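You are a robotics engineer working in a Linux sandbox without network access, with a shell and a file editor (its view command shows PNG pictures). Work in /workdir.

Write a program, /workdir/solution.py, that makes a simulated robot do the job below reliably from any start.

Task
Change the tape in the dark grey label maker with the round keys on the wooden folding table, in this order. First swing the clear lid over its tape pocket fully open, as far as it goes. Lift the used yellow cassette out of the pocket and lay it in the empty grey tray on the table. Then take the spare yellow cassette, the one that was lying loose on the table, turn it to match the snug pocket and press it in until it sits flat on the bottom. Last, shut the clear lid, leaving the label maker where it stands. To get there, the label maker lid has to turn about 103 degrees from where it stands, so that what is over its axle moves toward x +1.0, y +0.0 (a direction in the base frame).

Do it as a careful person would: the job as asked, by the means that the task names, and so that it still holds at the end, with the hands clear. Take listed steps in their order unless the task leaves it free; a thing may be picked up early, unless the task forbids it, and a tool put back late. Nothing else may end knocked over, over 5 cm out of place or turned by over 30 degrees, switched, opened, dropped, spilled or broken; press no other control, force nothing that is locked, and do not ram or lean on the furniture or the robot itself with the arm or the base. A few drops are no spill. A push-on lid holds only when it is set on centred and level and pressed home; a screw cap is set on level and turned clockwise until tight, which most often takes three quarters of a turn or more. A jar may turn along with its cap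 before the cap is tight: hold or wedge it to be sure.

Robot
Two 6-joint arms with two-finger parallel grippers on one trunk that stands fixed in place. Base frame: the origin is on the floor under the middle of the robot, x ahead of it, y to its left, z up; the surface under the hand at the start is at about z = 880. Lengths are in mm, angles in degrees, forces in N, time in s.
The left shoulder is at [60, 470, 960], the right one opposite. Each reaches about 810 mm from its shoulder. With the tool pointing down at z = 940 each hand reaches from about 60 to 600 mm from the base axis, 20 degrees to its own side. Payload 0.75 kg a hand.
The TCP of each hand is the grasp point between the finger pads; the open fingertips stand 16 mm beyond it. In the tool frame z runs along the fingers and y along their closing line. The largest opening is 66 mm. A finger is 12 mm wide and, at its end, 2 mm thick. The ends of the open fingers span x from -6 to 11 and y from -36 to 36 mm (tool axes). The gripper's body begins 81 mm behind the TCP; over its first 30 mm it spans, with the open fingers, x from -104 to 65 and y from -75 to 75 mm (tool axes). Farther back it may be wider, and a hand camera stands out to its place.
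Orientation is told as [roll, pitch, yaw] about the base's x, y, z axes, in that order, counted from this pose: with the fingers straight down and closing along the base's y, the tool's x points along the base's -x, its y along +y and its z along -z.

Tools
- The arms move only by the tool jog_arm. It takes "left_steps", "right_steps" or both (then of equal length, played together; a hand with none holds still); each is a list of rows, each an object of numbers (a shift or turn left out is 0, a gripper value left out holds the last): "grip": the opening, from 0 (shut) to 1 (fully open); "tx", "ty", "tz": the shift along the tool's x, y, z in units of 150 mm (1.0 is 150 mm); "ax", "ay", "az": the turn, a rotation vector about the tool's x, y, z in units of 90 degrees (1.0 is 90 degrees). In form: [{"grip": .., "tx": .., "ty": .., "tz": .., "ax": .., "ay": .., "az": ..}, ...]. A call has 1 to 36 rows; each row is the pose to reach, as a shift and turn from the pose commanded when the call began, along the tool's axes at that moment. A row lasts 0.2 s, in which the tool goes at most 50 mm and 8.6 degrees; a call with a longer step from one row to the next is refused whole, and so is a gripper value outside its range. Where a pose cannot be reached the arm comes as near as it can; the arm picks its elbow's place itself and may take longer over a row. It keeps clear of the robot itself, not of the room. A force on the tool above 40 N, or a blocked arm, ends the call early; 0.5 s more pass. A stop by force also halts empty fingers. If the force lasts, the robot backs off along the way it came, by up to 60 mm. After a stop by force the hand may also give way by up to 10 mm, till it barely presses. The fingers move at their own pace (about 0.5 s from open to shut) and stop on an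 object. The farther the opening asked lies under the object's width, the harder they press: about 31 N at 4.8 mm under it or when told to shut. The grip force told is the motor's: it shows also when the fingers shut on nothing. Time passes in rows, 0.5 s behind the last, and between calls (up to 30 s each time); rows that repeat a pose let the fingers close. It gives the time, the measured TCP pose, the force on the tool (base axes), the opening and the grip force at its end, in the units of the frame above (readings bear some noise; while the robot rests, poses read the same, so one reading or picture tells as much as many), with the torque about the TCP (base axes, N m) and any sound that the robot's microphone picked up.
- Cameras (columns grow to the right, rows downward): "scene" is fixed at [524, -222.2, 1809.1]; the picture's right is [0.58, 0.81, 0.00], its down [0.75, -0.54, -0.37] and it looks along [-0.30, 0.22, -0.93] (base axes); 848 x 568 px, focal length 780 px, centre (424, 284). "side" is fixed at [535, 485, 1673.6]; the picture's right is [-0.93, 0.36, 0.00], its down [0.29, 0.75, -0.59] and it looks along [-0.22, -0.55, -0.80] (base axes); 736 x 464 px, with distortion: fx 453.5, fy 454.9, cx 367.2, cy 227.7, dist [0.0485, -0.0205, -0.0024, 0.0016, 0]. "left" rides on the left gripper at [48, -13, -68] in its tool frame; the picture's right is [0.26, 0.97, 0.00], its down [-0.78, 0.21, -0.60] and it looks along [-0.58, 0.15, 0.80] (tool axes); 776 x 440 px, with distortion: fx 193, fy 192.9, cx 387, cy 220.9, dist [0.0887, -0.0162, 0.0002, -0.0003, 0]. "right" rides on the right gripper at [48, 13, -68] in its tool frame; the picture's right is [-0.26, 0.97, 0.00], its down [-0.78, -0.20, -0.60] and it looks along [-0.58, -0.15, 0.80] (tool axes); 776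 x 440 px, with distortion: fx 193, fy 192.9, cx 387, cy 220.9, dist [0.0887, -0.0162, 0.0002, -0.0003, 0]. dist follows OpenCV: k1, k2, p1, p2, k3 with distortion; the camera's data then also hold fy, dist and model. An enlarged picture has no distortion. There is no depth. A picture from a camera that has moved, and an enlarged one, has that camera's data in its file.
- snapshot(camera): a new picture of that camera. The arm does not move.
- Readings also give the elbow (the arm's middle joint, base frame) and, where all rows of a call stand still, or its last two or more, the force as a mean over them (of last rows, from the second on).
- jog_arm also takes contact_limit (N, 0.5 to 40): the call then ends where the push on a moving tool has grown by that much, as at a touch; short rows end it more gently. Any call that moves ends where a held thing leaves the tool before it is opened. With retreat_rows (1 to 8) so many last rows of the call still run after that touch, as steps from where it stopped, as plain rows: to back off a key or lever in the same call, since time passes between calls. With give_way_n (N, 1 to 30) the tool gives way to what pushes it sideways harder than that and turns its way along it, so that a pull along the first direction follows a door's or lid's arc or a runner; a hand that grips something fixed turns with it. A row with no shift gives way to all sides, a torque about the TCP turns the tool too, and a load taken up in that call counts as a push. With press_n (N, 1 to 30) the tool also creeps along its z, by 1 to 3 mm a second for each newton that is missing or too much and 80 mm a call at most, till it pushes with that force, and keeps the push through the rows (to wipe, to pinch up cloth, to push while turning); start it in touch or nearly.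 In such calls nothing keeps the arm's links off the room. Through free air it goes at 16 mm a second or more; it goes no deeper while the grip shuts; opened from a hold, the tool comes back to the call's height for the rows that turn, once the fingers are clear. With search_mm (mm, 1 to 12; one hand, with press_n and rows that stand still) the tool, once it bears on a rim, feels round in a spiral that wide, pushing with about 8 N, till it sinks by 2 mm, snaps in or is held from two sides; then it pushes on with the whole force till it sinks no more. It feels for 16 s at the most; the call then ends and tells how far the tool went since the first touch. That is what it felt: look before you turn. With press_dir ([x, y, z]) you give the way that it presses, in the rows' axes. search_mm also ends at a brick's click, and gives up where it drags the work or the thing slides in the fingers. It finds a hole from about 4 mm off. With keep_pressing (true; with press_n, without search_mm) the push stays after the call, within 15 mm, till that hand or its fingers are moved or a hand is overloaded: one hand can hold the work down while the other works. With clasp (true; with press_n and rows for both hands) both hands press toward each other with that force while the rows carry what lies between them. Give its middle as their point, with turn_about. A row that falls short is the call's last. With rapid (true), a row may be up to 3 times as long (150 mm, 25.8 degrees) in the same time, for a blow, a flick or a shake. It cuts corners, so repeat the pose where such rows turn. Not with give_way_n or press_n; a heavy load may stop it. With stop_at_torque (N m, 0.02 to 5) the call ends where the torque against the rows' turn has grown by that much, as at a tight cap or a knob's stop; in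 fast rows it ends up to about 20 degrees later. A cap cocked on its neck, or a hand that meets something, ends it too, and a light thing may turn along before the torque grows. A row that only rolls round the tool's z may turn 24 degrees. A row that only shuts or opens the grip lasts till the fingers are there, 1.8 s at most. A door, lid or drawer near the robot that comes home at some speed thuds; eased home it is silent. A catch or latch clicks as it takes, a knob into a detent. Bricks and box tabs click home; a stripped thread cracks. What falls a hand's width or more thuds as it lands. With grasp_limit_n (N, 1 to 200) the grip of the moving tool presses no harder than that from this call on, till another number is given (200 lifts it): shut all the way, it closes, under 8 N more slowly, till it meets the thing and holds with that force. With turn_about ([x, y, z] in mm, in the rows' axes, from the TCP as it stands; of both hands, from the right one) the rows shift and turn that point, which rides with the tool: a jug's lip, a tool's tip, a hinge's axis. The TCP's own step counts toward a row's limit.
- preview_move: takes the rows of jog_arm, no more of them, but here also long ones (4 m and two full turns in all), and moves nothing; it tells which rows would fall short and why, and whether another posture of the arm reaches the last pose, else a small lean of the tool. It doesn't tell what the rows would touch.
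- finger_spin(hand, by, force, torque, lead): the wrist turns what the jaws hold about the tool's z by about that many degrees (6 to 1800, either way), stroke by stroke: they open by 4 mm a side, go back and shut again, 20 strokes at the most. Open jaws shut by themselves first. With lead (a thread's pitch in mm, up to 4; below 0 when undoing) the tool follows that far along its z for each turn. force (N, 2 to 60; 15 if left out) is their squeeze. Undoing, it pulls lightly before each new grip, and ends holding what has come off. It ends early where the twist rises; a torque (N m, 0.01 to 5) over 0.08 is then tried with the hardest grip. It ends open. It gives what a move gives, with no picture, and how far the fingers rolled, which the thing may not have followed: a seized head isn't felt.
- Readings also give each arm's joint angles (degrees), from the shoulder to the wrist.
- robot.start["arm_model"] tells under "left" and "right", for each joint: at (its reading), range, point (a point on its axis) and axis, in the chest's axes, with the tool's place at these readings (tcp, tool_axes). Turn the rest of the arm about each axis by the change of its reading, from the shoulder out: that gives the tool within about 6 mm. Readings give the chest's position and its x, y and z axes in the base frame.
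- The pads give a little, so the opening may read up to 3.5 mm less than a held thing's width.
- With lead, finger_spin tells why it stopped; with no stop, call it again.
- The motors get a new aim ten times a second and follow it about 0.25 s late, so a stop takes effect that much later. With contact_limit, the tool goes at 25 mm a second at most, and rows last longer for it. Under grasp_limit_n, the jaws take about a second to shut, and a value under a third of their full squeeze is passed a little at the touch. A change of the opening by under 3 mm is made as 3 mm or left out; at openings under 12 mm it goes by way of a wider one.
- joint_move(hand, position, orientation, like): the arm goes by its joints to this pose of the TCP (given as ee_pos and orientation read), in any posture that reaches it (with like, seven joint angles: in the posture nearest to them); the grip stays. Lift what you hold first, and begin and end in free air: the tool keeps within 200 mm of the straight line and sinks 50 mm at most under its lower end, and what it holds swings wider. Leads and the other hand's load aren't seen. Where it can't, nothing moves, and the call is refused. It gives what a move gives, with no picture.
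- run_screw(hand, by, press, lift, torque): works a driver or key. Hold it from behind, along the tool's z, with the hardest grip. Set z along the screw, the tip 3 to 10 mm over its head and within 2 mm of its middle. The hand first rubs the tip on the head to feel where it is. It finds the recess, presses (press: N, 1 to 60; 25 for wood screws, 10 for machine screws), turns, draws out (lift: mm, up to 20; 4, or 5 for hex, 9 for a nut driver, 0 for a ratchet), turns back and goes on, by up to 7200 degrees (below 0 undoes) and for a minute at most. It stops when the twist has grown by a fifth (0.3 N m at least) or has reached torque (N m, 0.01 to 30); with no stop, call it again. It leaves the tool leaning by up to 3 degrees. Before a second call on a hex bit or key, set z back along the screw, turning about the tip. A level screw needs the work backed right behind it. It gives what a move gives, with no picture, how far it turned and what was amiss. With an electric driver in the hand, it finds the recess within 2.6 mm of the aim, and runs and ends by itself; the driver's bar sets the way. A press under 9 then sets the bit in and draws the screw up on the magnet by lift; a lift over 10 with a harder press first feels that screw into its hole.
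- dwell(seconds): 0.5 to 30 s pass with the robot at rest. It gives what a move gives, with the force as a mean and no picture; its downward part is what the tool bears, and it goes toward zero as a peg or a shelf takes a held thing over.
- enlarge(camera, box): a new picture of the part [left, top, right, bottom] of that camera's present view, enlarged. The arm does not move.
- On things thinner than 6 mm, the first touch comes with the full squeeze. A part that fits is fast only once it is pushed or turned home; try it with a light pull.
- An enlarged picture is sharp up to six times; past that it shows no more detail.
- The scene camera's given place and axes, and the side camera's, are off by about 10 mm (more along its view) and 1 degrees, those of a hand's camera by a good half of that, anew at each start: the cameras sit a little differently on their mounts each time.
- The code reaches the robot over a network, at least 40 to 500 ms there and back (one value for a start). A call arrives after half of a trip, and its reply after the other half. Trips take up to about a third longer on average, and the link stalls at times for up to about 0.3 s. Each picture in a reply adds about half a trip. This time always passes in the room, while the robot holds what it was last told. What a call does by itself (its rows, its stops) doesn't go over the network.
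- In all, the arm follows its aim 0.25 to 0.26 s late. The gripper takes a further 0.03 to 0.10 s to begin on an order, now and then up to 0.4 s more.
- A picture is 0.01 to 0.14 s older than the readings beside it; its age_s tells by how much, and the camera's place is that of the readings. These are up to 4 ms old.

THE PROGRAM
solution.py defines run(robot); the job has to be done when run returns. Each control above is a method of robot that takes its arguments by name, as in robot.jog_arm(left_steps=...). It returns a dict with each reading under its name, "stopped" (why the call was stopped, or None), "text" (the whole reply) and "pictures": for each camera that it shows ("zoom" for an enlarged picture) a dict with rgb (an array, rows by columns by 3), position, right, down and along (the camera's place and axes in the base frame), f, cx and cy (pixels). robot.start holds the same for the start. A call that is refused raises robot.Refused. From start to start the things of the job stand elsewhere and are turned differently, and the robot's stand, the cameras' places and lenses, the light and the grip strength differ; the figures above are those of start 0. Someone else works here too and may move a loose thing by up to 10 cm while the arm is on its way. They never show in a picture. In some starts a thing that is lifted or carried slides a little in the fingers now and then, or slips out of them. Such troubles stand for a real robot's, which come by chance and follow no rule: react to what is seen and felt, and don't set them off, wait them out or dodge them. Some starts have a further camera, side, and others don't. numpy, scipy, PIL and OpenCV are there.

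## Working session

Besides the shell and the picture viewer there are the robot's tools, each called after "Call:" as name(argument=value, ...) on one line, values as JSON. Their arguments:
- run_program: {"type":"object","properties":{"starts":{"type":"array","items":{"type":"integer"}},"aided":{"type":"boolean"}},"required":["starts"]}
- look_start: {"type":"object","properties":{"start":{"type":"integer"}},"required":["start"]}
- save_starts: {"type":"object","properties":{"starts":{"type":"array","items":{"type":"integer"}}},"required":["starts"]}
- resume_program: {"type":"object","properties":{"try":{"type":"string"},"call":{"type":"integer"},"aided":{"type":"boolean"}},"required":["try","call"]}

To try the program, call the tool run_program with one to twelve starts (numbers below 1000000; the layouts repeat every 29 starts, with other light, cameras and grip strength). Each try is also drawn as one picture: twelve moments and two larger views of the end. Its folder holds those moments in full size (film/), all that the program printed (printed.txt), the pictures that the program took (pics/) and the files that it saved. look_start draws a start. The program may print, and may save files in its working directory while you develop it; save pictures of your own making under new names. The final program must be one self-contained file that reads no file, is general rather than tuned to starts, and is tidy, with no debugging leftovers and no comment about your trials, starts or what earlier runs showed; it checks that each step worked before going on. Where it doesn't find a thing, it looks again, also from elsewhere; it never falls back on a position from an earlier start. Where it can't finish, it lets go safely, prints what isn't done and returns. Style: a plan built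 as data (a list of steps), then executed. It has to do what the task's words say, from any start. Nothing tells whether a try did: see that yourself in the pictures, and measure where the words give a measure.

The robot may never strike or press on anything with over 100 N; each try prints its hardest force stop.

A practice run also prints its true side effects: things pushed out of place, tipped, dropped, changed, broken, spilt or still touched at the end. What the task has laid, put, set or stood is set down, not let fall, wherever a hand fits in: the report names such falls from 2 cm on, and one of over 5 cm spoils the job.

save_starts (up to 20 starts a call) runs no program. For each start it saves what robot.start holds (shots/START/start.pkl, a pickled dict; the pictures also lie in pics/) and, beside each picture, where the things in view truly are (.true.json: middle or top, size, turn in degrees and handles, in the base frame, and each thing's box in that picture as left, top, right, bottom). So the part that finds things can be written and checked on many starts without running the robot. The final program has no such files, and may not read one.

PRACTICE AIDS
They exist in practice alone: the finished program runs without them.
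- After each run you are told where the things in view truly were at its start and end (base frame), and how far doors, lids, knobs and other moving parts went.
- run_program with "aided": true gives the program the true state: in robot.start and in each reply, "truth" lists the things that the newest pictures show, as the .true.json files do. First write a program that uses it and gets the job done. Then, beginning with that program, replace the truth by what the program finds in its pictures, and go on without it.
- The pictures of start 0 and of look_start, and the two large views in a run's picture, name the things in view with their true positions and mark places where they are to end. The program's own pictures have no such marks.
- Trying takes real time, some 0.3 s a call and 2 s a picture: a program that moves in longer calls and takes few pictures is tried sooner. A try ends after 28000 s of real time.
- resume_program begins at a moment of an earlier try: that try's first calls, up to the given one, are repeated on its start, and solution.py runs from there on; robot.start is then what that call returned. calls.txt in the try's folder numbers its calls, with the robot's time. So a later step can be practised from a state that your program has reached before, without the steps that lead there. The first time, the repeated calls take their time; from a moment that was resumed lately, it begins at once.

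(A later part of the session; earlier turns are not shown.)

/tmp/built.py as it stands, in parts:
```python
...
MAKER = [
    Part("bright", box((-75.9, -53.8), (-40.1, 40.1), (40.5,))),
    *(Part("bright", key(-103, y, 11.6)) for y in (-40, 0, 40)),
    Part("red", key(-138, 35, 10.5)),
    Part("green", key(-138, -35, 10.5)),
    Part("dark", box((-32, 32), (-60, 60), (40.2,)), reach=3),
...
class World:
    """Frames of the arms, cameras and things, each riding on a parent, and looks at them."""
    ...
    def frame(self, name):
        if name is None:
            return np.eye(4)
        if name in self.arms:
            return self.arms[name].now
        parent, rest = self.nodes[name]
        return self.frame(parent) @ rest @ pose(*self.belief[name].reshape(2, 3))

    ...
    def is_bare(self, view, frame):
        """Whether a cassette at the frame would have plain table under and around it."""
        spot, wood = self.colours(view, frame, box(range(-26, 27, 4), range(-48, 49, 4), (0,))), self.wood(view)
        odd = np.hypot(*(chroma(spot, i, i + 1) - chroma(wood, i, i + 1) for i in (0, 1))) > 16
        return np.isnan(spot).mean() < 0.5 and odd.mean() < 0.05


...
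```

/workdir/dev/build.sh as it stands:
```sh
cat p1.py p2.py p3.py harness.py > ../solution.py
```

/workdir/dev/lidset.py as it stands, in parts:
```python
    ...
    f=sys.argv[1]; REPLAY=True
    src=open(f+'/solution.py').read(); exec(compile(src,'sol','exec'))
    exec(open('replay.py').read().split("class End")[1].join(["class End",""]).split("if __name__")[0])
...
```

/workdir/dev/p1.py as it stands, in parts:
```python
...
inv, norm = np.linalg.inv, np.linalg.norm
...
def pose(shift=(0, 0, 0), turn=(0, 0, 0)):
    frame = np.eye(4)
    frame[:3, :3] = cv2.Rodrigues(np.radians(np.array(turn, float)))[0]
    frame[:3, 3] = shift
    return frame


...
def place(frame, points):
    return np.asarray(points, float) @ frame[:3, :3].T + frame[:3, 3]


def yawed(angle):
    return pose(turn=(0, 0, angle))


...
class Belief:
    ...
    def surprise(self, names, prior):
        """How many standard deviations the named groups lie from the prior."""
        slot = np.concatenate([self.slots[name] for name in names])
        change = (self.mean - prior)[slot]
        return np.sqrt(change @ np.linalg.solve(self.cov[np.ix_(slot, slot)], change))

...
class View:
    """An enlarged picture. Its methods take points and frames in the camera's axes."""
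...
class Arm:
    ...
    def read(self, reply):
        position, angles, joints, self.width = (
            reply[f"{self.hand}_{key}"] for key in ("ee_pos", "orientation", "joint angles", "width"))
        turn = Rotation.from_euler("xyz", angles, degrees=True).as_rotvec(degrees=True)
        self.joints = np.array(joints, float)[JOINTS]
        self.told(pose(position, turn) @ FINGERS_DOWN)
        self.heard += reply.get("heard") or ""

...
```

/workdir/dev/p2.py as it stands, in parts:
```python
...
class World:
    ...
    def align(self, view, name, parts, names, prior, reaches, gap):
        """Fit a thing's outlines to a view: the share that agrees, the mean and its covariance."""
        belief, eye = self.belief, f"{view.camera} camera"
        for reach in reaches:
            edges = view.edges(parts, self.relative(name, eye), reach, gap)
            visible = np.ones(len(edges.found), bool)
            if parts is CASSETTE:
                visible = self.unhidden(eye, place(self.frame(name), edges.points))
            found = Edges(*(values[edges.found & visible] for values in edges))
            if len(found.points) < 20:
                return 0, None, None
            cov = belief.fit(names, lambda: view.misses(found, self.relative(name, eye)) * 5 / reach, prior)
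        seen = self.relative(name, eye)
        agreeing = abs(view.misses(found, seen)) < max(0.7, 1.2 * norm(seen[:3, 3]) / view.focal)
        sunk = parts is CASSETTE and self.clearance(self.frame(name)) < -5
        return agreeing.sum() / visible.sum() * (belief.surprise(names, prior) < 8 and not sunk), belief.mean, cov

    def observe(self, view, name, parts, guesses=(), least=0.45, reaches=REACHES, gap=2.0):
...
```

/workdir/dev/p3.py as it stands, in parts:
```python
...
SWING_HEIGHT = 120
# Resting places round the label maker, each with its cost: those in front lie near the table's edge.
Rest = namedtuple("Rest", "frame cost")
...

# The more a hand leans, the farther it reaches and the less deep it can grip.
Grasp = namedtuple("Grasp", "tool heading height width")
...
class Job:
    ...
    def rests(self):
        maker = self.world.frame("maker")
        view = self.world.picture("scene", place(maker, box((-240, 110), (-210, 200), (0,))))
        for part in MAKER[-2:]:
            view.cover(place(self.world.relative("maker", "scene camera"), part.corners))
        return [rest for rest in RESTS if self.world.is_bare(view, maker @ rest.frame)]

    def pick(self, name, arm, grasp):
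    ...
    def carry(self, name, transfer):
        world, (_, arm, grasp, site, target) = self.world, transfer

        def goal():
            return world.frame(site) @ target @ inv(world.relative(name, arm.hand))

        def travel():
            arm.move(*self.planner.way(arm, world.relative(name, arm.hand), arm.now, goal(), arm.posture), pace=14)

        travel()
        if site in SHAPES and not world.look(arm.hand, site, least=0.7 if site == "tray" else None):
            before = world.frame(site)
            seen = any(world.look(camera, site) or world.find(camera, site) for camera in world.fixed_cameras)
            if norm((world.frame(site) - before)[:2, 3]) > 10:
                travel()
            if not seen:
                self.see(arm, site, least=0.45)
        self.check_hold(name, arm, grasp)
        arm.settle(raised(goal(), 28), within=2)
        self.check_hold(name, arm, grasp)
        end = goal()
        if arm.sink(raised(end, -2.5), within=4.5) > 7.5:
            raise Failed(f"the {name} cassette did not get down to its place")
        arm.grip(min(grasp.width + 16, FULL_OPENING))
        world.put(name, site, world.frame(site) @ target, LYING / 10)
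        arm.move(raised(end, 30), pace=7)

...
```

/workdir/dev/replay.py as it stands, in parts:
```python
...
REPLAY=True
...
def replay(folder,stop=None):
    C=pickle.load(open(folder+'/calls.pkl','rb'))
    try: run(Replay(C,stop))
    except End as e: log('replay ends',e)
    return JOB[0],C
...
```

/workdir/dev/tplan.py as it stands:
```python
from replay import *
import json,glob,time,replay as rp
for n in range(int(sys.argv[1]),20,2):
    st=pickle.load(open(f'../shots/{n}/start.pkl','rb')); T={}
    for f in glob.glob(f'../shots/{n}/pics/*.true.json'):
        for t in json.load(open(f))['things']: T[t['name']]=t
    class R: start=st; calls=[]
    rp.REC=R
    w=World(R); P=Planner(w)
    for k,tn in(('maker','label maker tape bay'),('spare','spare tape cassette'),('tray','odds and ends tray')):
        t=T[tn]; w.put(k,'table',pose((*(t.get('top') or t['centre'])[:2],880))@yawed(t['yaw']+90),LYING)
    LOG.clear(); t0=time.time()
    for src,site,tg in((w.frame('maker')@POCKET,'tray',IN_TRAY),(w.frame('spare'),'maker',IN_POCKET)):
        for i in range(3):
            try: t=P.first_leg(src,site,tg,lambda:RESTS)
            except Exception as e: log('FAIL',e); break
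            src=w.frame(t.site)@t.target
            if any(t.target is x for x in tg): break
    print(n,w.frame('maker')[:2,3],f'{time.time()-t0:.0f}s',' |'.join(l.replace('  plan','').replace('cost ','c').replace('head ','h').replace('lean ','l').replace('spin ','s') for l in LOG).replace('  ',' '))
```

View /tmp/a.png

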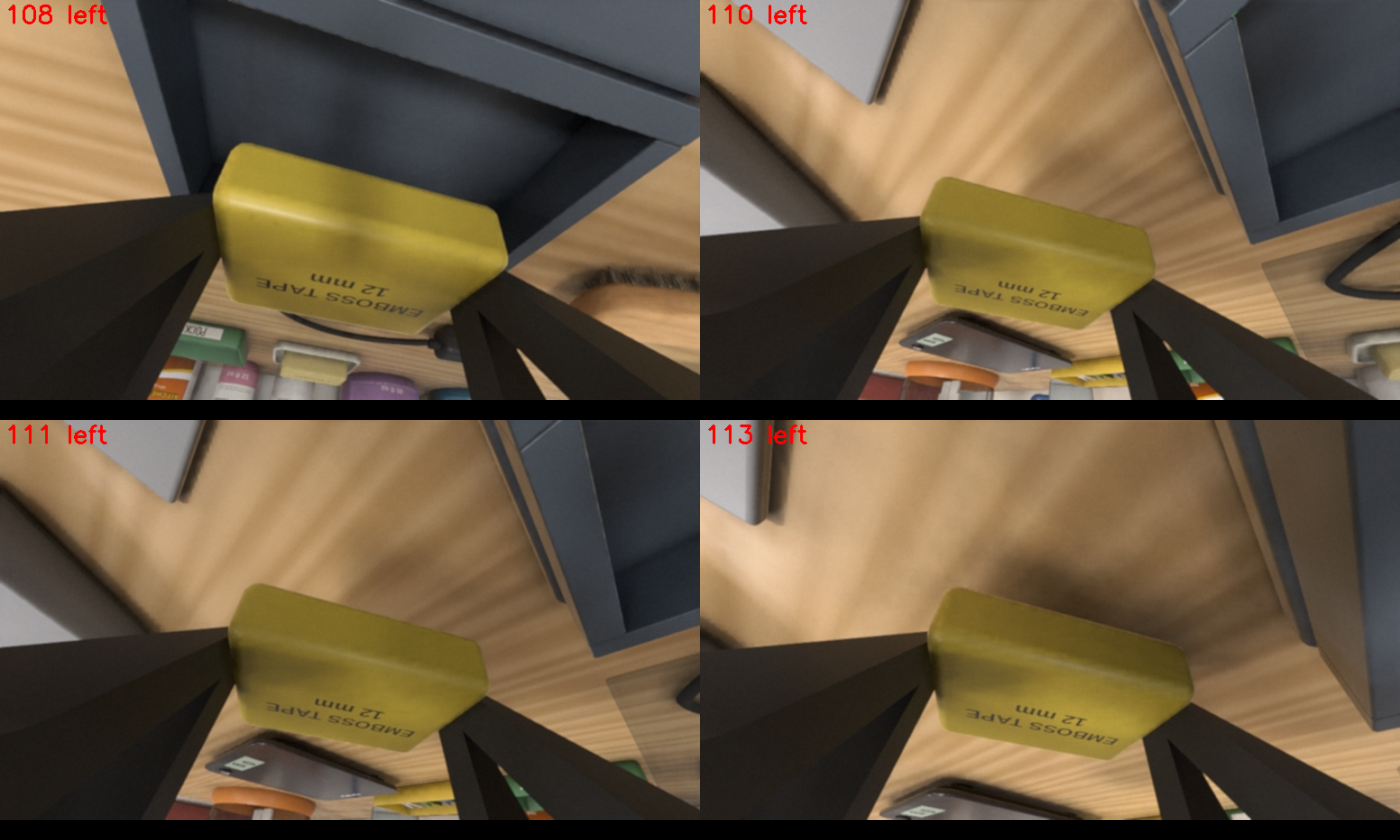

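View /workdir/runs/024_start26/film.png

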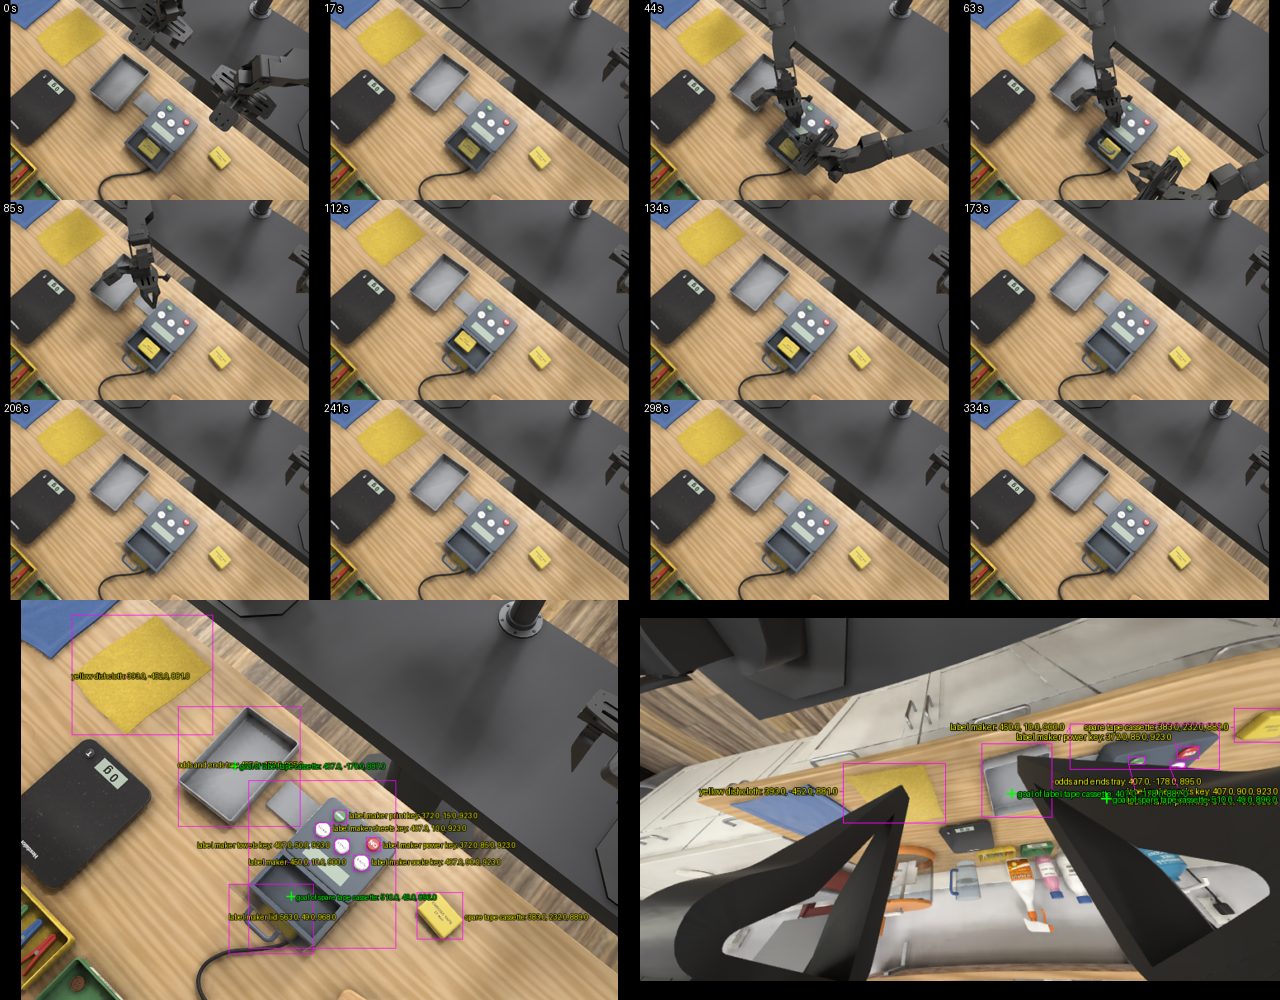

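Call:
save_starts(starts=[20,21,22,23,24,25,26,27,28])

```text
shots/20: start.pkl, pics/000_scene.true.json, pics/000_right.true.json, pics/000_left.true.json, pics/000_side.true.json
shots/21: start.pkl, pics/000_scene.true.json, pics/000_right.true.json, pics/000_left.true.json, pics/000_side.true.json
shots/22: start.pkl, pics/000_scene.true.json, pics/000_right.true.json, pics/000_left.true.json, pics/000_side.true.json
shots/23: start.pkl, pics/000_scene.true.json, pics/000_right.true.json, pics/000_left.true.json, pics/000_side.true.json
shots/24: start.pkl, pics/000_scene.true.json, pics/000_right.true.json, pics/000_left.true.json, pics/000_side.true.json
shots/25: start.pkl, pics/000_scene.true.json, pics/000_right.true.json, pics/000_left.true.json, pics/000_side.true.json
shots/26: start.pkl, pics/000_scene.true.json, pics/000_right.true.json, pics/000_left.true.json, pics/000_side.true.json
shots/27: start.pkl, pics/000_scene.true.json, pics/000_right.true.json, pics/000_left.true.json, pics/000_side.true.json
shots/28: start.pkl, pics/000_scene.true.json, pics/000_right.true.json, pics/000_left.true.json, pics/000_side.true.json
```

```bash
cd /workdir/dev && cat replay.py && nproc
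```

```text
import sys,pickle
src=''.join(open(f).read() for f in('p1.py','p2.py','p3.py','harness.py')); open('/tmp/built.py','w').write(src)
REPLAY=True
exec(compile(src,'/tmp/built.py','exec'))
class End(BaseException): pass
class Replay:
    class Refused(Exception): pass
    def __init__(s,C,stop=None): s.C=C; s.i=0; s.start=C[0][2]; s.stop=stop or len(C)
    def __getattr__(s,name):
        def call(**k):
            s.i+=1
            if s.i>=s.stop or s.C[s.i][0]!=name: raise End(f'{s.i} {name}')
            r=s.C[s.i][2]
            if isinstance(r,str): raise s.Refused(r)
            return r
        return call
def replay(folder,stop=None):
    C=pickle.load(open(folder+'/calls.pkl','rb'))
    try: run(Replay(C,stop))
    except End as e: log('replay ends',e)
    return JOB[0],C
if __name__=='__main__':
    replay(sys.argv[1]); print('\n'.join(LOG))
2
```

```bash
cd /workdir/dev && sed -i 's/range(int(sys.argv\[1\]),20,2)/range(int(sys.argv[1]),29,2)/' tplan.py && (OMP_NUM_THREADS=1 python3 tplan.py 0 > /tmp/p0.txt 2>&1 & OMP_NUM_THREADS=1 python3 tplan.py 1 > /tmp/p1.txt 2>&1; wait); cat /tmp/p0.txt /tmp/p1.txt | sort -n | sed 's/maker \[ 0. 0. 16.\]/POCKET/; s/tray \[[^]]*\]/TRAY/; s/ s[0-9]* / /g' | cut -c1-200 | head -40
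```

```text
0 [460. 100.] 9s  left c4.1 h0 l22 maker [ -15. -125.  0.] -60 | right c1.0 h90 l22 TRAY -30 | left c0.8 h0 l27 POCKET 0
1 [460.  50.] 7s  left c0.5 h0 l27 maker [-195. -50.  0.] 0 | right c0.7 h0 l27 TRAY 90 | left c2.7 h0 l22 POCKET 0
2 [460. 100.] 0s  left c9.3 h0 l35 TRAY 150 | left c1.4 h180 l12 POCKET 180
3 [460.  50.] 7s  left c0.5 h0 l27 maker [-195. -50.  0.] 0 | right c0.7 h0 l22 TRAY 0 | left c1.0 h0 l27 POCKET 0
4 [460.  50.] 7s  left c0.5 h0 l27 maker [-195. -50.  0.] 0 | right c0.7 h0 l27 TRAY 30 | left c0.9 h0 l27 POCKET 0
5 [460.  50.] 7s  left c0.5 h0 l27 maker [-195. -50.  0.] 0 | right c0.7 h0 l27 TRAY -60 | left c1.0 h0 l27 POCKET 0
6 [510.  50.] 7s  left c2.1 h0 l31 maker [-195. -50.  0.] 0 | right c0.7 h0 l27 TRAY 60 | left c4.3 h0 l31 POCKET 0
7 [460.   0.] 1s  right c4.1 h0 l31 TRAY 180 | left c4.4 h180 l31 POCKET 180
8 [460.  50.] 8s  left c0.5 h0 l27 maker [-195. -50.  0.] 0 | right c0.7 h0 l27 TRAY -150 | left c0.9 h180 l27 POCKET 180
9 [460. -50.] 4s  right c1.1 h0 l27 TRAY 120 | left c1.0 h0 l12 maker [-195.  50.  0.] 0 | right c0.5 h0 l27 POCKET 0
10 [510.  50.] 7s  left c2.1 h0 l31 maker [-195. -50.  0.] 0 | right c0.6 h0 l27 TRAY -120 | left c5.6 h180 l27 POCKET 180
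11 [460.  50.] 7s  left c0.5 h0 l27 maker [-195. -50.  0.] 0 | right c0.5 h0 l27 TRAY -120 | left c1.4 h0 l22 POCKET 0
12 [460.  50.] 8s  left c0.5 h0 l27 maker [-195. -50.  0.] 0 | right c0.6 h0 l27 TRAY 120 | left c1.9 h0 l22 POCKET 0
13 [460.  50.] 7s  left c0.5 h0 l27 maker [-195. -50.  0.] 0 | right c0.6 h0 l27 TRAY -120 | left c1.0 h0 l22 POCKET 0
14 [460.  50.] 8s  left c0.5 h0 l27 maker [-195. -50.  0.] 0 | right c0.7 h0 l27 TRAY 60 | left c1.0 h180 l27 POCKET 180
15 [460.  50.] 8s  left c0.5 h0 l27 maker [-195. -50.  0.] 0 | right c0.6 h0 l27 TRAY 60 | left c1.0 h0 l27 POCKET 0
16 [510.   0.] 13s  right c12.5 h0 l35 TRAY -30 | left c13.6 h180 l35 POCKET 180
17 [460.  50.] 7s  left c0.5 h0 l27 maker [-195. -50.  0.] 0 | right c0.6 h0 l27 TRAY 150 | left c0.8 h0 l27 POCKET 0
18 [460.   0.] 1s  right c4.1 h0 l31 TRAY 150 | left c6.8 h180 l31 POCKET 180
19 [460.  50.] 8s  left c0.5 h0 l27 maker [-195. -50.  0.] 0 | right c0.8 h0 l27 TRAY 150 | left c0.8 h180 l27 POCKET 180
20 [460.  50.] 7s  left c0.5 h0 l27 maker [-195. -50.  0.] 0 | right c0.7 h0 l27 TRAY -30 | left c1.0 h180 l27 POCKET 180
21 [460.  50.] 7s  left c0.5 h0 l27 maker [-195. -50.  0.] 0 | right c0.8 h0 l27 TRAY 60 | left c2.0 h0 l27 POCKET 0
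22 [460.  50.] 7s  left c0.5 h0 l27 maker [-195. -50.  0.] 0 | right c0.6 h0 l22 TRAY 60 | left c1.7 h0 l22 POCKET 0
23 [510.  50.] 7s  left c2.1 h0 l31 maker [-195. -50.  0.] 0 | right c0.7 h0 l27 TRAY 60 | left c3.7 h0 l31 POCKET 0
24 [460.  50.] 7s  left c0.5 h0 l27 maker [-195. -50.  0.] 0 | right c0.7 h0 l27 TRAY -120 | left c3.0 h0 l27 POCKET 0
25 [460. 100.] 9s  left c4.1 h0 l22 maker [ -15. -125.  0.] -60 | right c0.9 h90 l22 TRAY 0 | left c0.9 h0 l27 POCKET 0
26 [510.  50.] 6s  left c2.1 h0 l31 maker [-195. -50.  0.] 0 | right c0.5 h0 l27 TRAY -120 | left c3.1 h180 l31 POCKET 180
27 [460.   0.] 1s  right c4.2 h0 l31 TRAY -30 | left c4.2 h180 l31 POCKET 180
28 [460.  50.] 7s  left c0.5 h0 l27 maker [-195. -50.  0.] 0 | right c0.8 h0 l27 TRAY -120 | left c1.4 h0 l22 POCKET 0
```

```bash
cd /workdir/dev && ls ../runs/016_start4 ../runs/017_start8 && tail -3 ../runs/016_start4/calls.txt | cut -c1-200; cat faults.py; python3 - <<'E'
p=open('p3.py').read()
a=p[p.index("# Resting places round"):p.index("# The more a hand leans")]
b='''# Resting places on and round the label maker, each with its cost: those in front lie near the table's edge.
Rest = namedtuple("Rest", "frame cost")
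RESTS = [Rest(pose((x, y, z)) @ yawed(yaw), cost) for x, y, z, yaw, cost in (
    (-58, -30, 40, 0, 0), (-58, 30, 40, 0, 0), (-15, -125, 0, 0, 2), (-15, -125, 0, -60, 2), (-15, -125, 0, 90, 2),
    (-120, 135, 0, 0, 2), (-120, 135, 0, 90, 2), (-195, -50, 0, 0, 15), (-195, 50, 0, 0, 15))]

'''
p=p.replace(a,b)
a='''        return [rest for rest in RESTS if self.world.is_bare(view, maker @ rest.frame)]
'''
b='''        return [rest for rest in RESTS if rest.frame[2, 3] > 0 or self.world.is_bare(view, maker @ rest.frame)]
'''
assert a in p
open('p3.py','w').write(p.replace(a,b))
E
(OMP_NUM_THREADS=1 python3 tplan.py 0 > /tmp/p0.txt 2>&1 & OMP_NUM_THREADS=1 python3 tplan.py 1 > /tmp/p1.txt 2>&1; wait); cat /tmp/p0.txt /tmp/p1.txt | sort -n | sed 's/maker \[ 0. 0. 16.\]/POCKET/; s/tray \[[^]]*\]/TRAY/' | cut -c1-200 | head -40
```

```text
../runs/016_start4:
calls.pkl
calls.txt
film
film.png
log.txt
pics
printed.txt
solution.py

../runs/017_start8:
calls.pkl
calls.txt
film
film.png
log.txt
pics
printed.txt
solution.py
181 319.3 s enlarge
182 320.2 s enlarge
183 321.3 s enlarge

# ======================= dev: own drops, to practise the recovery
DROPPED = {}
_carry_job = Job.carry
def _faulty(self, name, transfer):
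    key = name
    rng = np.random.default_rng(int(abs(sum(REC.start['left_ee_pos']) * 10)) + 7 * len(name) + DROPPED.get(key, 0))
    if DROPPED.get(key, 0) >= 1 or transfer is self.way_back: return _carry_job(self, name, transfer)
    DROPPED[key] = DROPPED.get(key, 0) + 1
    arm = transfer.arm; share = rng.uniform(0.1, 1.0)
    def send(frames, **o):
        del arm.send
        arm.send(frames[:max(1, int(len(frames) * share))], **o)
        keep = arm.opening; arm.opening = FULL_OPENING; arm.send([arm.command] * 4); arm.opening = keep; arm.send([arm.command] * 5)
        log('  FAULT', name, round(share, 2), REC.truth())
        arm.command, arm.pushing = arm.forward(arm.joints), None
        raise Failed('injected drop')
    arm.send = send
    return _carry_job(self, name, transfer)
Job.carry = _faulty
0 [460. 100.] 10s  left c0.2 h0 l12 s180 maker [-58. -30. 40.] 0 | right c4.3 h90 l35 s0 TRAY 30 | left c0.8 h0 l27 s0 POCKET 0
1 [460.  50.] 10s  left c0.2 h0 l27 s0 maker [-58. -30. 40.] 0 | right c1.3 h90 l31 s0 TRAY 120 | left c2.7 h0 l22 s180 POCKET 0
2 [460. 100.] 0s  left c9.3 h0 l35 s0 TRAY 150 | left c1.4 h180 l12 s180 POCKET 180
3 [460.  50.] 10s  left c0.2 h0 l27 s0 maker [-58. -30. 40.] 0 | right c1.2 h90 l31 s0 TRAY 60 | left c1.0 h0 l27 s0 POCKET 0
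4 [460.  50.] 10s  left c0.2 h0 l27 s0 maker [-58. -30. 40.] 0 | right c1.5 h90 l31 s0 TRAY 90 | left c0.9 h0 l27 s0 POCKET 0
5 [460.  50.] 11s  left c0.2 h0 l27 s0 maker [-58. -30. 40.] 0 | right c1.2 h90 l31 s0 TRAY -30 | left c1.0 h0 l27 s0 POCKET 0
6 [510.  50.] 7s  left c2.3 h0 l31 s0 maker [-58. -30. 40.] 0 | right c3.3 h90 l35 s0 TRAY 120 | left c4.3 h0 l31 s0 POCKET 0
7 [460.   0.] 1s  right c4.1 h0 l31 s0 TRAY 180 | left c4.4 h180 l31 s0 POCKET 180
8 [460.  50.] 10s  left c0.2 h0 l27 s0 maker [-58. -30. 40.] 0 | right c1.3 h90 l31 s0 TRAY -120 | left c0.9 h180 l27 s0 POCKET 180
9 [460. -50.] 4s  right c1.1 h0 l27 s0 TRAY 120 | left c2.0 h90 l27 s0 maker [-58. 30. 40.] 180 | right c0.2 h180 l27 s0 POCKET 180
10 [510.  50.] 8s  left c2.3 h0 l31 s0 maker [-58. -30. 40.] 0 | right c3.2 h90 l35 s0 TRAY -90 | left c5.6 h180 l27 s0 POCKET 180
11 [460.  50.] 11s  left c0.2 h0 l27 s0 maker [-58. -30. 40.] 0 | right c1.0 h90 l31 s0 TRAY -90 | left c1.4 h0 l22 s180 POCKET 0
12 [460.  50.] 11s  left c0.2 h0 l27 s0 maker [-58. -30. 40.] 0 | right c1.1 h90 l31 s0 TRAY 150 | left c1.9 h0 l22 s180 POCKET 0
13 [460.  50.] 11s  left c0.2 h0 l27 s0 maker [-58. -30. 40.] 0 | right c1.3 h90 l27 s180 TRAY -90 | left c1.0 h0 l22 s180 POCKET 0
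14 [460.  50.] 11s  left c0.2 h0 l27 s0 maker [-58. -30. 40.] 0 | right c1.2 h90 l31 s0 TRAY 90 | left c1.0 h180 l27 s0 POCKET 180
15 [460.  50.] 11s  left c0.2 h0 l27 s0 maker [-58. -30. 40.] 0 | right c1.2 h90 l31 s0 TRAY 90 | left c1.0 h0 l27 s0 POCKET 0
16 [510.   0.] 16s  right c12.5 h0 l35 s0 TRAY -30 | left c13.6 h180 l35 s0 POCKET 180
17 [460.  50.] 10s  left c0.2 h0 l27 s0 maker [-58. -30. 40.] 0 | right c1.2 h90 l27 s180 TRAY 180 | left c0.8 h0 l27 s0 POCKET 0
18 [460.   0.] 1s  right c4.1 h0 l31 s0 TRAY 150 | left c6.8 h180 l31 s0 POCKET 180
19 [460.  50.] 11s  left c0.2 h0 l27 s0 maker [-58. -30. 40.] 0 | right c1.3 h90 l31 s0 TRAY 180 | left c0.8 h180 l27 s0 POCKET 180
20 [460.  50.] 11s  left c0.2 h0 l27 s0 maker [-58. -30. 40.] 0 | right c1.2 h90 l31 s0 TRAY 0 | left c1.0 h180 l27 s0 POCKET 180
21 [460.  50.] 11s  left c0.2 h0 l27 s0 maker [-58. -30. 40.] 0 | right c1.3 h90 l31 s0 TRAY 90 | left c2.0 h0 l27 s0 POCKET 0
22 [460.  50.] 10s  left c0.2 h0 l27 s0 maker [-58. -30. 40.] 0 | right c1.2 h90 l27 s180 TRAY 90 | left c1.7 h0 l22 s180 POCKET 0
23 [510.  50.] 8s  left c2.4 h0 l31 s0 maker [-58. -30. 40.] 0 | right c3.3 h90 l35 s0 TRAY 120 | left c3.7 h0 l31 s0 POCKET 0
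24 [460.  50.] 12s  left c0.2 h0 l27 s0 maker [-58. -30. 40.] 0 | right c1.3 h90 l31 s0 TRAY -90 | left c3.0 h0 l27 s0 POCKET 0
25 [460. 100.] 9s  left c0.2 h0 l12 s180 maker [-58. -30. 40.] 0 | right c3.9 h90 l35 s0 TRAY 90 | left c0.9 h0 l27 s0 POCKET 0
26 [510.  50.] 8s  left c2.3 h0 l31 s0 maker [-58. -30. 40.] 0 | right c2.9 h90 l35 s0 TRAY -90 | left c3.1 h180 l31 s0 POCKET 180
27 [460.   0.] 1s  right c4.2 h0 l31 s0 TRAY -30 | left c4.2 h180 l31 s0 POCKET 180
28 [460.  50.] 10s  left c0.2 h0 l27 s0 maker [-58. -30. 40.] 0 | right c1.3 h90 l31 s0 TRAY -90 | left c1.4 h0 l22 s180 POCKET 0
```

```bash
cd /workdir/dev && sed -i 's/(-58, -30, 40, 0, 0), (-58, 30, 40, 0, 0)/(-50, -30, 40, 0, 0), (-50, 30, 40, 0, 0)/' p3.py && sed -n 215,232p p1.py && cat > tvis.py <<'E'
# how much of the maker's outline each hand look had in view, replayed with the run's own program
import sys,pickle
folder=sys.argv[1]; REPLAY=True
exec(compile(open(folder+'/solution.py').read(),'/tmp/s.py','exec'))
exec(open('replay.py').read().split("exec(compile(src,'/tmp/built.py','exec'))")[1].split("if __name__")[0])
N=[0,0]; _e=View.edges
def edges(self,parts,*a):
    e=_e(self,parts,*a); N[:]=len(e.points),len(_e(self,parts[:6],*a).points) if parts is MAKER and a[1]<2 else 0; return e
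View.edges=edges; _o=World.observe; OUT=[]
def obs(w,view,name,*a,**k):
    hand=w.arms.get(view.camera); b=place(inv(w.frame('maker')),hand.tip) if hand and name=='maker' else None
    r=_o(w,view,name,*a,**k)
    if b is not None: OUT.append(f"{len(REC.calls)-1}:{'' if r else 'NO '}{N[0]}/{N[1]} d{norm(place(inv(w.frame('maker')),hand.tip)-b):.0f}")
    return r
World.observe=obs
replay(folder); print(folder,'  '.join(OUT))
E
(OMP_NUM_THREADS=1 python3 tvis.py ../runs/024_start29 2>&1 | tail -3 & OMP_NUM_THREADS=1 python3 tvis.py ../runs/023_start9 2>&1 | tail -3; wait) | cut -c1-900
```

```text
            strides = normals * np.maximum(reach * self.focal / points[:, 2:], 5)
            steps = np.linspace(-1, 1, 41)
            profile = SHADES[shade](self.sample(pixels[:, None] + steps[:, None] * strides[:, None]))
            half = max(2, round(30 / np.median(norm(strides, axis=1))))
            fall = np.nan_to_num(profile[:, :-2 * half] - profile[:, 2 * half:], nan=-99)
            steps = steps[half:-half]
            best = np.argmax(fall * (1 - 0.4 * (steps / steps[-1]) ** 2), axis=1)
            peak = fall[np.arange(len(best)), best]
            weights = np.clip(fall - peak[:, None] / 2, 1e-9, None)
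            weights *= abs(np.arange(len(steps)) - best[:, None]) <= 2 * half
            pixels = pixels + (weights @ steps / weights.sum(1))[:, None] * strides
            found = (peak > 1) & (best > 0) & (best < len(steps) - 1)
            visible = ~np.isnan(profile[:, 16:25]).any(1)
            out.append([a[visible] for a in (place(inv(frame), points), pixels, normals, found)])
        return Edges(*map(np.concatenate, zip(*out)))

    def misses(self, edges, frame):
        """How far each outline point lies from its edge, in mm."""
The tape is changed and the lid is shut.
../runs/023_start9 22:879/278 d7  24:602/232 d1  30:675/174 d6  32:701/184 d1  60:699/144 d3  62:525/55 d2  69:602/73 d1  74:742/181 d2  76:590/174 d2  84:610/79 d1  93:759/192 d1  95:581/85 d2  101:563/51 d1  107:732/172 d0  110:515/74 d2  148:558/135 d2  160:1018/301 d3  163:857/231 d2  172:374/144 d0  185:689/137 d1  187:519/51 d1  193:542/71 d1  198:706/149 d1  200:487/120 d1  207:507/33 d1  213:992/304 d2  216:780/304 d1
lay the used cassette in the tray: not done yet
The tape is changed and the lid is shut.
../runs/024_start29 22:795/281 d11  24:516/203 d1  31:566/182 d11  33:708/189 d1  62:624/71 d3  64:320/0 d1  71:376/8 d1  80:606/57 d1  82:331/0 d1  88:331/0 d1  95:626/106 d1  98:415/78 d2  110:123/0 d13  145:558/22 d8  147:287/0 d1  153:306/0 d1  160:957/299 d2  163:808/300 d2  176:NO 177/49 d0  176:NO 177/49 d0  190:615/152 d2  193:706/193 d3  230:286/19 d1  243:588/43 d1  245:293/0 d1  252:393/13 d1  257:643/86 d1  259:350/0 d1  265:405/15 d2  270:654/94 d1  272:360/2 d1  279:317/0 d1  285:934/305 d2  288:645/299 d0
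```

```bash
cd /workdir/dev && python3 - <<'E'
def edit(f,*pairs):
    p=open(f).read()
    for a,b in pairs:
        assert p.count(a)==1,(a,p.count(a)); p=p.replace(a,b)
    open(f,'w').write(p)
edit('p2.py',
('''        return agreeing.sum() / visible.sum() * (belief.surprise(names, prior) < 8 and not sunk), belief.mean, cov
''','''        share = agreeing.sum() / max(visible.sum(), 300 if parts is MAKER else 0)  # one corner of it is too little
        return share * (belief.surprise(names, prior) < 8 and not sunk), belief.mean, cov
'''))
edit('p3.py',
('''within=4.5) > 7.5:''','''within=4.5) > 15:'''))
E
awk 'length>120{print FILENAME": "FNR}' p1.py p2.py p3.py; sh build.sh; python3 -m py_compile ../solution.py
```

```text
(no output)
```

Call:
run_program(starts=[26,29,9,13], aided=true)

```text
start 26: the program ran to its end; ended at 269 s after 179 calls; force stops 0; side effects: none; picture: runs/026_start26/film.png
truly, at the start (base frame, mm): label maker lid middle [508.0, 50.0, 925.0], turned to -0.0 degrees (shut 0.0, open 105.0); label tape cassette middle [510.0, 50.0, 905.0], turned -90.0 degrees; odds and ends tray middle [407.0, -178.0, 895.0], turned 3.0 degrees; spare tape cassette middle [383.0, 232.0, 889.0], turned 81.0 degrees; label maker tape bay top [510.0, 50.0, 896.0], turned -90.0 degrees; label maker power key middle [372.0, 85.0, 923.0], slid to -0.0 (shut 0.0, open 4.0); label maker socks key middle [407.0, 90.0, 923.0], slid to -0.0 (shut 0.0, open 4.0); label maker print key middle [372.0, 15.0, 923.0], slid to -0.0 (shut 0.0, open 4.0); label maker towels key middle [407.0, 50.0, 923.0], slid to -0.0 (shut 0.0, open 4.0); label maker sheets key middle [407.0, 10.0, 923.0], slid to -0.0 (shut 0.0, open 4.0); label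 maker middle [450.0, 10.0, 900.0], turned -90.0 degrees; stain brush middle [570.0, 240.0, 897.0], turned -80.0 degrees; sponge middle [570.0, 370.0, 896.0]; label maker cord middle [660.0, 62.0, 890.0]; yellow dishcloth middle [393.0, -452.0, 881.0], its own corners [[299.0, -358.0, 881.0], [286.0, -526.0, 881.0], [482.0, -542.0, 883.0], [496.0, -375.0, 881.0]], 100% lying open; label maker plug middle [690.0, 175.0, 894.0], turned 0.0 degrees
truly, at the end (base frame, mm): label maker lid middle [507.0, 50.0, 925.0], turned to -0.0 degrees (shut 0.0, open 105.0); label tape cassette middle [407.0, -178.0, 893.0], turned -87.0 degrees; odds and ends tray middle [406.0, -178.0, 895.0], turned 3.0 degrees; spare tape cassette middle [510.0, 48.0, 905.0], turned 89.0 degrees; label maker tape bay top [510.0, 50.0, 896.0], turned -90.0 degrees; label maker power key middle [372.0, 85.0, 923.0], slid to -0.0 (shut 0.0, open 4.0); label maker socks key middle [407.0, 90.0, 923.0], slid to -0.0 (shut 0.0, open 4.0); yellow dishcloth middle [393.0, -452.0, 881.0], its own corners [[299.0, -358.0, 881.0], [286.0, -526.0, 881.0], [482.0, -542.0, 883.0], [496.0, -375.0, 881.0]], 100% lying open; label maker towels key middle [407.0, 50.0, 923.0], slid to -0.0 (shut 0.0, open 4.0); label maker print key middle [372.0, 15.0, 923.0], slid to -0.0 (shut 0.0, open 4.0); label maker sheets key middle [407.0, 10.0, 923.0], slid to -0.0 (shut 0.0, open 4.0); label maker middle [450.0, 10.0, 900.0], turned -90.0 degrees
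truly, parts that move: label maker lid turns from 0 (shut) to 105 (open) degrees: -0 at the start, -0 to 105 on the way, -0 at the end; label maker power key slides from 0 (shut) to 4 (open) mm: -0 at the start, -0 to -0 on the way, -0 at the end; label maker socks key slides from 0 (shut) to 4 (open) mm: -0 at the start, -0 to -0 on the way, -0 at the end; label maker print key slides from 0 (shut) to 4 (open) mm: -0 at the start, -0 to -0 on the way, -0 at the end; label maker towels key slides from 0 (shut) to 4 (open) mm: -0 at the start, -0 to -0 on the way, -0 at the end; label maker sheets key slides from 0 (shut) to 4 (open) mm: -0 at the start, -0 to -0 on the way, -0 at the end; kitchen scale tare button slides from 0 (shut) to 2 (open) mm: -0 at the start, -0 to -0 on the way, -0 at the end
The tape is changed and the lid is shut.

start 29: the program ran to its end; ended at 217 s after 159 calls; force stops 10, the hardest at 40 N; side effects: none; picture: runs/026_start29/film.png
truly, at the start (base frame, mm): label maker lid middle [458.0, 100.0, 925.0], turned to -0.0 degrees (shut 0.0, open 105.0); label tape cassette middle [460.0, 100.0, 905.0], turned -90.0 degrees; odds and ends tray middle [311.0, -193.0, 895.0], turned -128.0 degrees; spare tape cassette middle [398.0, 282.0, 889.0], turned -17.0 degrees; label maker tape bay top [460.0, 100.0, 896.0], turned -90.0 degrees; label maker power key middle [322.0, 135.0, 923.0], slid to -0.0 (shut 0.0, open 4.0); label maker socks key middle [357.0, 140.0, 923.0], slid to -0.0 (shut 0.0, open 4.0); label maker towels key middle [357.0, 100.0, 923.0], slid to -0.0 (shut 0.0, open 4.0); label maker print key middle [322.0, 65.0, 923.0], slid to -0.0 (shut 0.0, open 4.0); label maker sheets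 key middle [357.0, 60.0, 923.0], slid to -0.0 (shut 0.0, open 4.0); label maker middle [400.0, 60.0, 900.0], turned -90.0 degrees; stain brush middle [520.0, 290.0, 897.0], turned -80.0 degrees; label maker cord middle [610.0, 112.0, 890.0]; sponge middle [520.0, 420.0, 896.0]; label maker plug middle [640.0, 225.0, 894.0], turned 0.0 degrees; brass door key middle [635.0, 295.0, 881.0], turned -70.0 degrees
truly, at the end (base frame, mm): label maker lid middle [459.0, 99.0, 925.0], turned to -0.0 degrees (shut 0.0, open 105.0); label tape cassette middle [327.0, -177.0, 893.0], turned -158.0 degrees; odds and ends tray middle [311.0, -193.0, 895.0], turned -128.0 degrees; spare tape cassette middle [461.0, 100.0, 905.0], turned -91.0 degrees; label maker tape bay top [461.0, 99.0, 896.0], turned -91.0 degrees; label maker power key middle [324.0, 136.0, 923.0], slid to -0.0 (shut 0.0, open 4.0); label maker socks key middle [359.0, 141.0, 923.0], slid to -0.0 (shut 0.0, open 4.0); label maker towels key middle [358.0, 101.0, 923.0], slid to -0.0 (shut 0.0, open 4.0); label maker print key middle [323.0, 66.0, 923.0], slid to -0.0 (shut 0.0, open 4.0); yellow dishcloth middle [343.0, -402.0, 881.0], its own corners [[249.0, -308.0, 881.0], [236.0, -476.0, 881.0], [432.0, -492.0, 883.0], [446.0, -325.0, 881.0]], 100% lying open; label maker sheets key middle [358.0, 61.0, 923.0], slid to -0.0 (shut 0.0, open 4.0); label maker middle [401.0, 60.0, 900.0], turned -91.0 degrees; stain brush middle [520.0, 290.0, 897.0], turned -80.0 degrees; kitchen scale tare button middle [514.0, -335.0, 899.0], slid to -0.0 (shut 0.0, open 2.0); sponge middle [520.0, 420.0, 896.0]; stain kit drawer middle [447.0, 310.0, 750.0], slid to 0.0 (shut 0.0, open 336.0)
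truly, parts that move: label maker lid turns from 0 (shut) to 105 (open) degrees: -0 at the start, -0 to 105 on the way, -0 at the end; label maker power key slides from 0 (shut) to 4 (open) mm: -0 at the start, -0 to -0 on the way, -0 at the end; label maker socks key slides from 0 (shut) to 4 (open) mm: -0 at the start, -0 to -0 on the way, -0 at the end; label maker towels key slides from 0 (shut) to 4 (open) mm: -0 at the start, -0 to -0 on the way, -0 at the end; label maker print key slides from 0 (shut) to 4 (open) mm: -0 at the start, -0 to -0 on the way, -0 at the end; label maker sheets key slides from 0 (shut) to 4 (open) mm: -0 at the start, -0 to -0 on the way, -0 at the end; kitchen scale tare button slides from 0 (shut) to 2 (open) mm: -0 at the start, -0 to -0 on the way, -0 at the end; stain kit drawer slides from 0 (shut) to 336 (open) mm: 0 at the start, 0 to 0 on the way, 0 at the end
lay the used cassette in the tray: the left arm was stopped: stopped in row 4 (left hand): the force on the tool passed its limit at 40 N (the readings are from after the stop); the commanded pose is now the measured one
lay the used cassette in the tray: the left arm was stopped: stopped in row 5 (left hand): the force on the tool passed its limit at 40 N (the readings are from after the stop); the commanded pose is now the measured one
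lay the used cassette in the tray: not done yet
lay the used cassette in the tray: the left arm was stopped: stopped in row 4 (left hand): the force on the tool passed its limit at 40 N (the readings are from after the stop); the commanded pose is now the measured one
The tape is changed and the lid is shut.

start 9: the program ran to its end; ended at 251 s after 176 calls; force stops 0; side effects: none; picture: runs/026_start9/film.png
truly, at the start (base frame, mm): label maker lid middle [458.0, -50.0, 925.0], turned to -0.0 degrees (shut 0.0, open 105.0); label tape cassette middle [460.0, -50.0, 905.0], turned -90.0 degrees; odds and ends tray middle [326.0, -333.0, 895.0], turned 82.0 degrees; spare tape cassette middle [412.0, 154.0, 889.0], turned -120.0 degrees; label maker tape bay top [460.0, -50.0, 896.0], turned -90.0 degrees; label maker print key middle [322.0, -85.0, 923.0], slid to -0.0 (shut 0.0, open 4.0); label maker sheets key middle [357.0, -90.0, 923.0], slid to -0.0 (shut 0.0, open 4.0); label maker power key middle [322.0, -15.0, 923.0], slid to -0.0 (shut 0.0, open 4.0); label maker socks key middle [357.0, -10.0, 923.0], slid to -0.0 (shut 0.0, open 4.0); label maker towels key middle [357.0, -50.0, 923.0], slid to -0.0 (shut 0.0, open 4.0); label maker middle [400.0, -90.0, 900.0], turned -90.0 degrees; stain brush middle [520.0, 140.0, 897.0], turned -80.0 degrees; sponge middle [520.0, 270.0, 896.0]; label maker cord middle [610.0, -38.0, 890.0]; label maker plug middle [640.0, 75.0, 894.0], turned 0.0 degrees; brass door key middle [635.0, 145.0, 881.0], turned -70.0 degrees
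truly, at the end (base frame, mm): label maker lid middle [459.0, -50.0, 925.0], turned to -0.0 degrees (shut 0.0, open 105.0); label tape cassette middle [327.0, -332.0, 893.0], turned -129.0 degrees; odds and ends tray middle [326.0, -333.0, 895.0], turned 82.0 degrees; spare tape cassette middle [463.0, -48.0, 905.0], turned 90.0 degrees; label maker tape bay top [461.0, -50.0, 896.0], turned -89.0 degrees; label maker print key middle [324.0, -87.0, 923.0], slid to -0.0 (shut 0.0, open 4.0); label maker sheets key middle [359.0, -91.0, 923.0], slid to -0.0 (shut 0.0, open 4.0); label maker towels key middle [358.0, -51.0, 923.0], slid to -0.0 (shut 0.0, open 4.0); label maker power key middle [323.0, -17.0, 923.0], slid to -0.0 (shut 0.0, open 4.0); label maker socks key middle [358.0, -11.0, 923.0], slid to -0.0 (shut 0.0, open 4.0); label maker middle [402.0, -91.0, 900.0], turned -89.0 degrees; yellow dishcloth middle [343.0, -552.0, 881.0], its own corners [[249.0, -458.0, 881.0], [236.0, -626.0, 881.0], [432.0, -642.0, 883.0], [446.0, -475.0, 881.0]], 100% lying open; sponge middle [520.0, 270.0, 896.0]; stain brush middle [520.0, 140.0, 897.0], turned -80.0 degrees; sock drawer middle [447.0, -280.0, 750.0], slid to -0.0 (shut 0.0, open 336.0)
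truly, parts that move: label maker lid turns from 0 (shut) to 105 (open) degrees: -0 at the start, -0 to 105 on the way, -0 at the end; label maker print key slides from 0 (shut) to 4 (open) mm: -0 at the start, -0 to -0 on the way, -0 at the end; label maker sheets key slides from 0 (shut) to 4 (open) mm: -0 at the start, -0 to -0 on the way, -0 at the end; label maker power key slides from 0 (shut) to 4 (open) mm: -0 at the start, -0 to -0 on the way, -0 at the end; label maker socks key slides from 0 (shut) to 4 (open) mm: -0 at the start, -0 to -0 on the way, -0 at the end; label maker towels key slides from 0 (shut) to 4 (open) mm: -0 at the start, -0 to -0 on the way, -0 at the end; kitchen scale tare button slides from 0 (shut) to 2 (open) mm: -0 at the start, -0 to -0 on the way, -0 at the end; sock drawer slides from 0 (shut) to 336 (open) mm: -0 at the start, -0 to -0 on the way, -0 at the end
The tape is changed and the lid is shut.

start 13: the program ran to its end; ended at 385 s after 222 calls; force stops 0; side effects: none; picture: runs/026_start13/film.png
truly, at the start (base frame, mm): label maker lid middle [458.0, 50.0, 925.0], turned to -0.0 degrees (shut 0.0, open 105.0); label tape cassette middle [460.0, 50.0, 905.0], turned -90.0 degrees; odds and ends tray middle [308.0, -197.0, 895.0], turned -10.0 degrees; spare tape cassette middle [427.0, 195.0, 889.0], turned 3.0 degrees; label maker tape bay top [460.0, 50.0, 896.0], turned -90.0 degrees; label maker power key middle [322.0, 85.0, 923.0], slid to -0.0 (shut 0.0, open 4.0); label maker socks key middle [357.0, 90.0, 923.0], slid to -0.0 (shut 0.0, open 4.0); label maker print key middle [322.0, 15.0, 923.0], slid to -0.0 (shut 0.0, open 4.0); label maker sheets key middle [357.0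, 10.0, 923.0], slid to -0.0 (shut 0.0, open 4.0); label maker towels key middle [357.0, 50.0, 923.0], slid to -0.0 (shut 0.0, open 4.0); label maker middle [400.0, 10.0, 900.0], turned -90.0 degrees; stain brush middle [520.0, 240.0, 897.0], turned -80.0 degrees; sponge middle [520.0, 370.0, 896.0]; label maker cord middle [610.0, 62.0, 890.0]; label maker plug middle [640.0, 175.0, 894.0], turned 0.0 degrees; brass door key middle [635.0, 245.0, 881.0], turned -70.0 degrees
truly, at the end (base frame, mm): label maker lid middle [457.0, 48.0, 925.0], turned to -0.0 degrees (shut 0.0, open 105.0); label tape cassette middle [309.0, -197.0, 893.0], turned -101.0 degrees; odds and ends tray middle [308.0, -197.0, 895.0], turned -10.0 degrees; spare tape cassette middle [460.0, 48.0, 905.0], turned -91.0 degrees; label maker tape bay top [460.0, 48.0, 896.0], turned -90.0 degrees; label maker power key middle [322.0, 84.0, 923.0], slid to -0.0 (shut 0.0, open 4.0); label maker socks key middle [357.0, 89.0, 923.0], slid to -0.0 (shut 0.0, open 4.0); yellow dishcloth middle [343.0, -452.0, 881.0], its own corners [[249.0, -358.0, 881.0], [236.0, -526.0, 881.0], [432.0, -542.0, 883.0], [446.0, -375.0, 881.0]], 100% lying open; label maker towels key middle [357.0, 49.0, 923.0], slid to -0.0 (shut 0.0, open 4.0); label maker print key middle [321.0, 14.0, 923.0], slid to -0.0 (shut 0.0, open 4.0); label maker sheets key middle [356.0, 9.0, 923.0], slid to -0.0 (shut 0.0, open 4.0); label maker middle [399.0, 9.0, 900.0], turned -90.0 degrees; stain brush middle [520.0, 240.0, 897.0], turned -80.0 degrees; kitchen scale tare button middle [514.0, -385.0, 899.0], slid to -0.0 (shut 0.0, open 2.0); sponge middle [520.0, 370.0, 896.0]; stain kit drawer middle [447.0, 260.0, 750.0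], slid to 0.0 (shut 0.0, open 336.0)
truly, parts that move: label maker lid turns from 0 (shut) to 105 (open) degrees: -0 at the start, -0 to 105 on the way, -0 at the end; label maker power key slides from 0 (shut) to 4 (open) mm: -0 at the start, -0 to -0 on the way, -0 at the end; label maker socks key slides from 0 (shut) to 4 (open) mm: -0 at the start, -0 to -0 on the way, -0 at the end; label maker print key slides from 0 (shut) to 4 (open) mm: -0 at the start, -0 to -0 on the way, -0 at the end; label maker sheets key slides from 0 (shut) to 4 (open) mm: -0 at the start, -0 to -0 on the way, -0 at the end; label maker towels key slides from 0 (shut) to 4 (open) mm: -0 at the start, -0 to -0 on the way, -0 at the end; kitchen scale tare button slides from 0 (shut) to 2 (open) mm: -0 at the start, -0 to -0 on the way, -0 at the end; stain kit drawer slides from 0 (shut) to 336 (open) mm: 0 at the start, 0 to 0 on the way, 0 at the end
press the spare cassette flat: not done yet
The tape is changed and the lid is shut.
```

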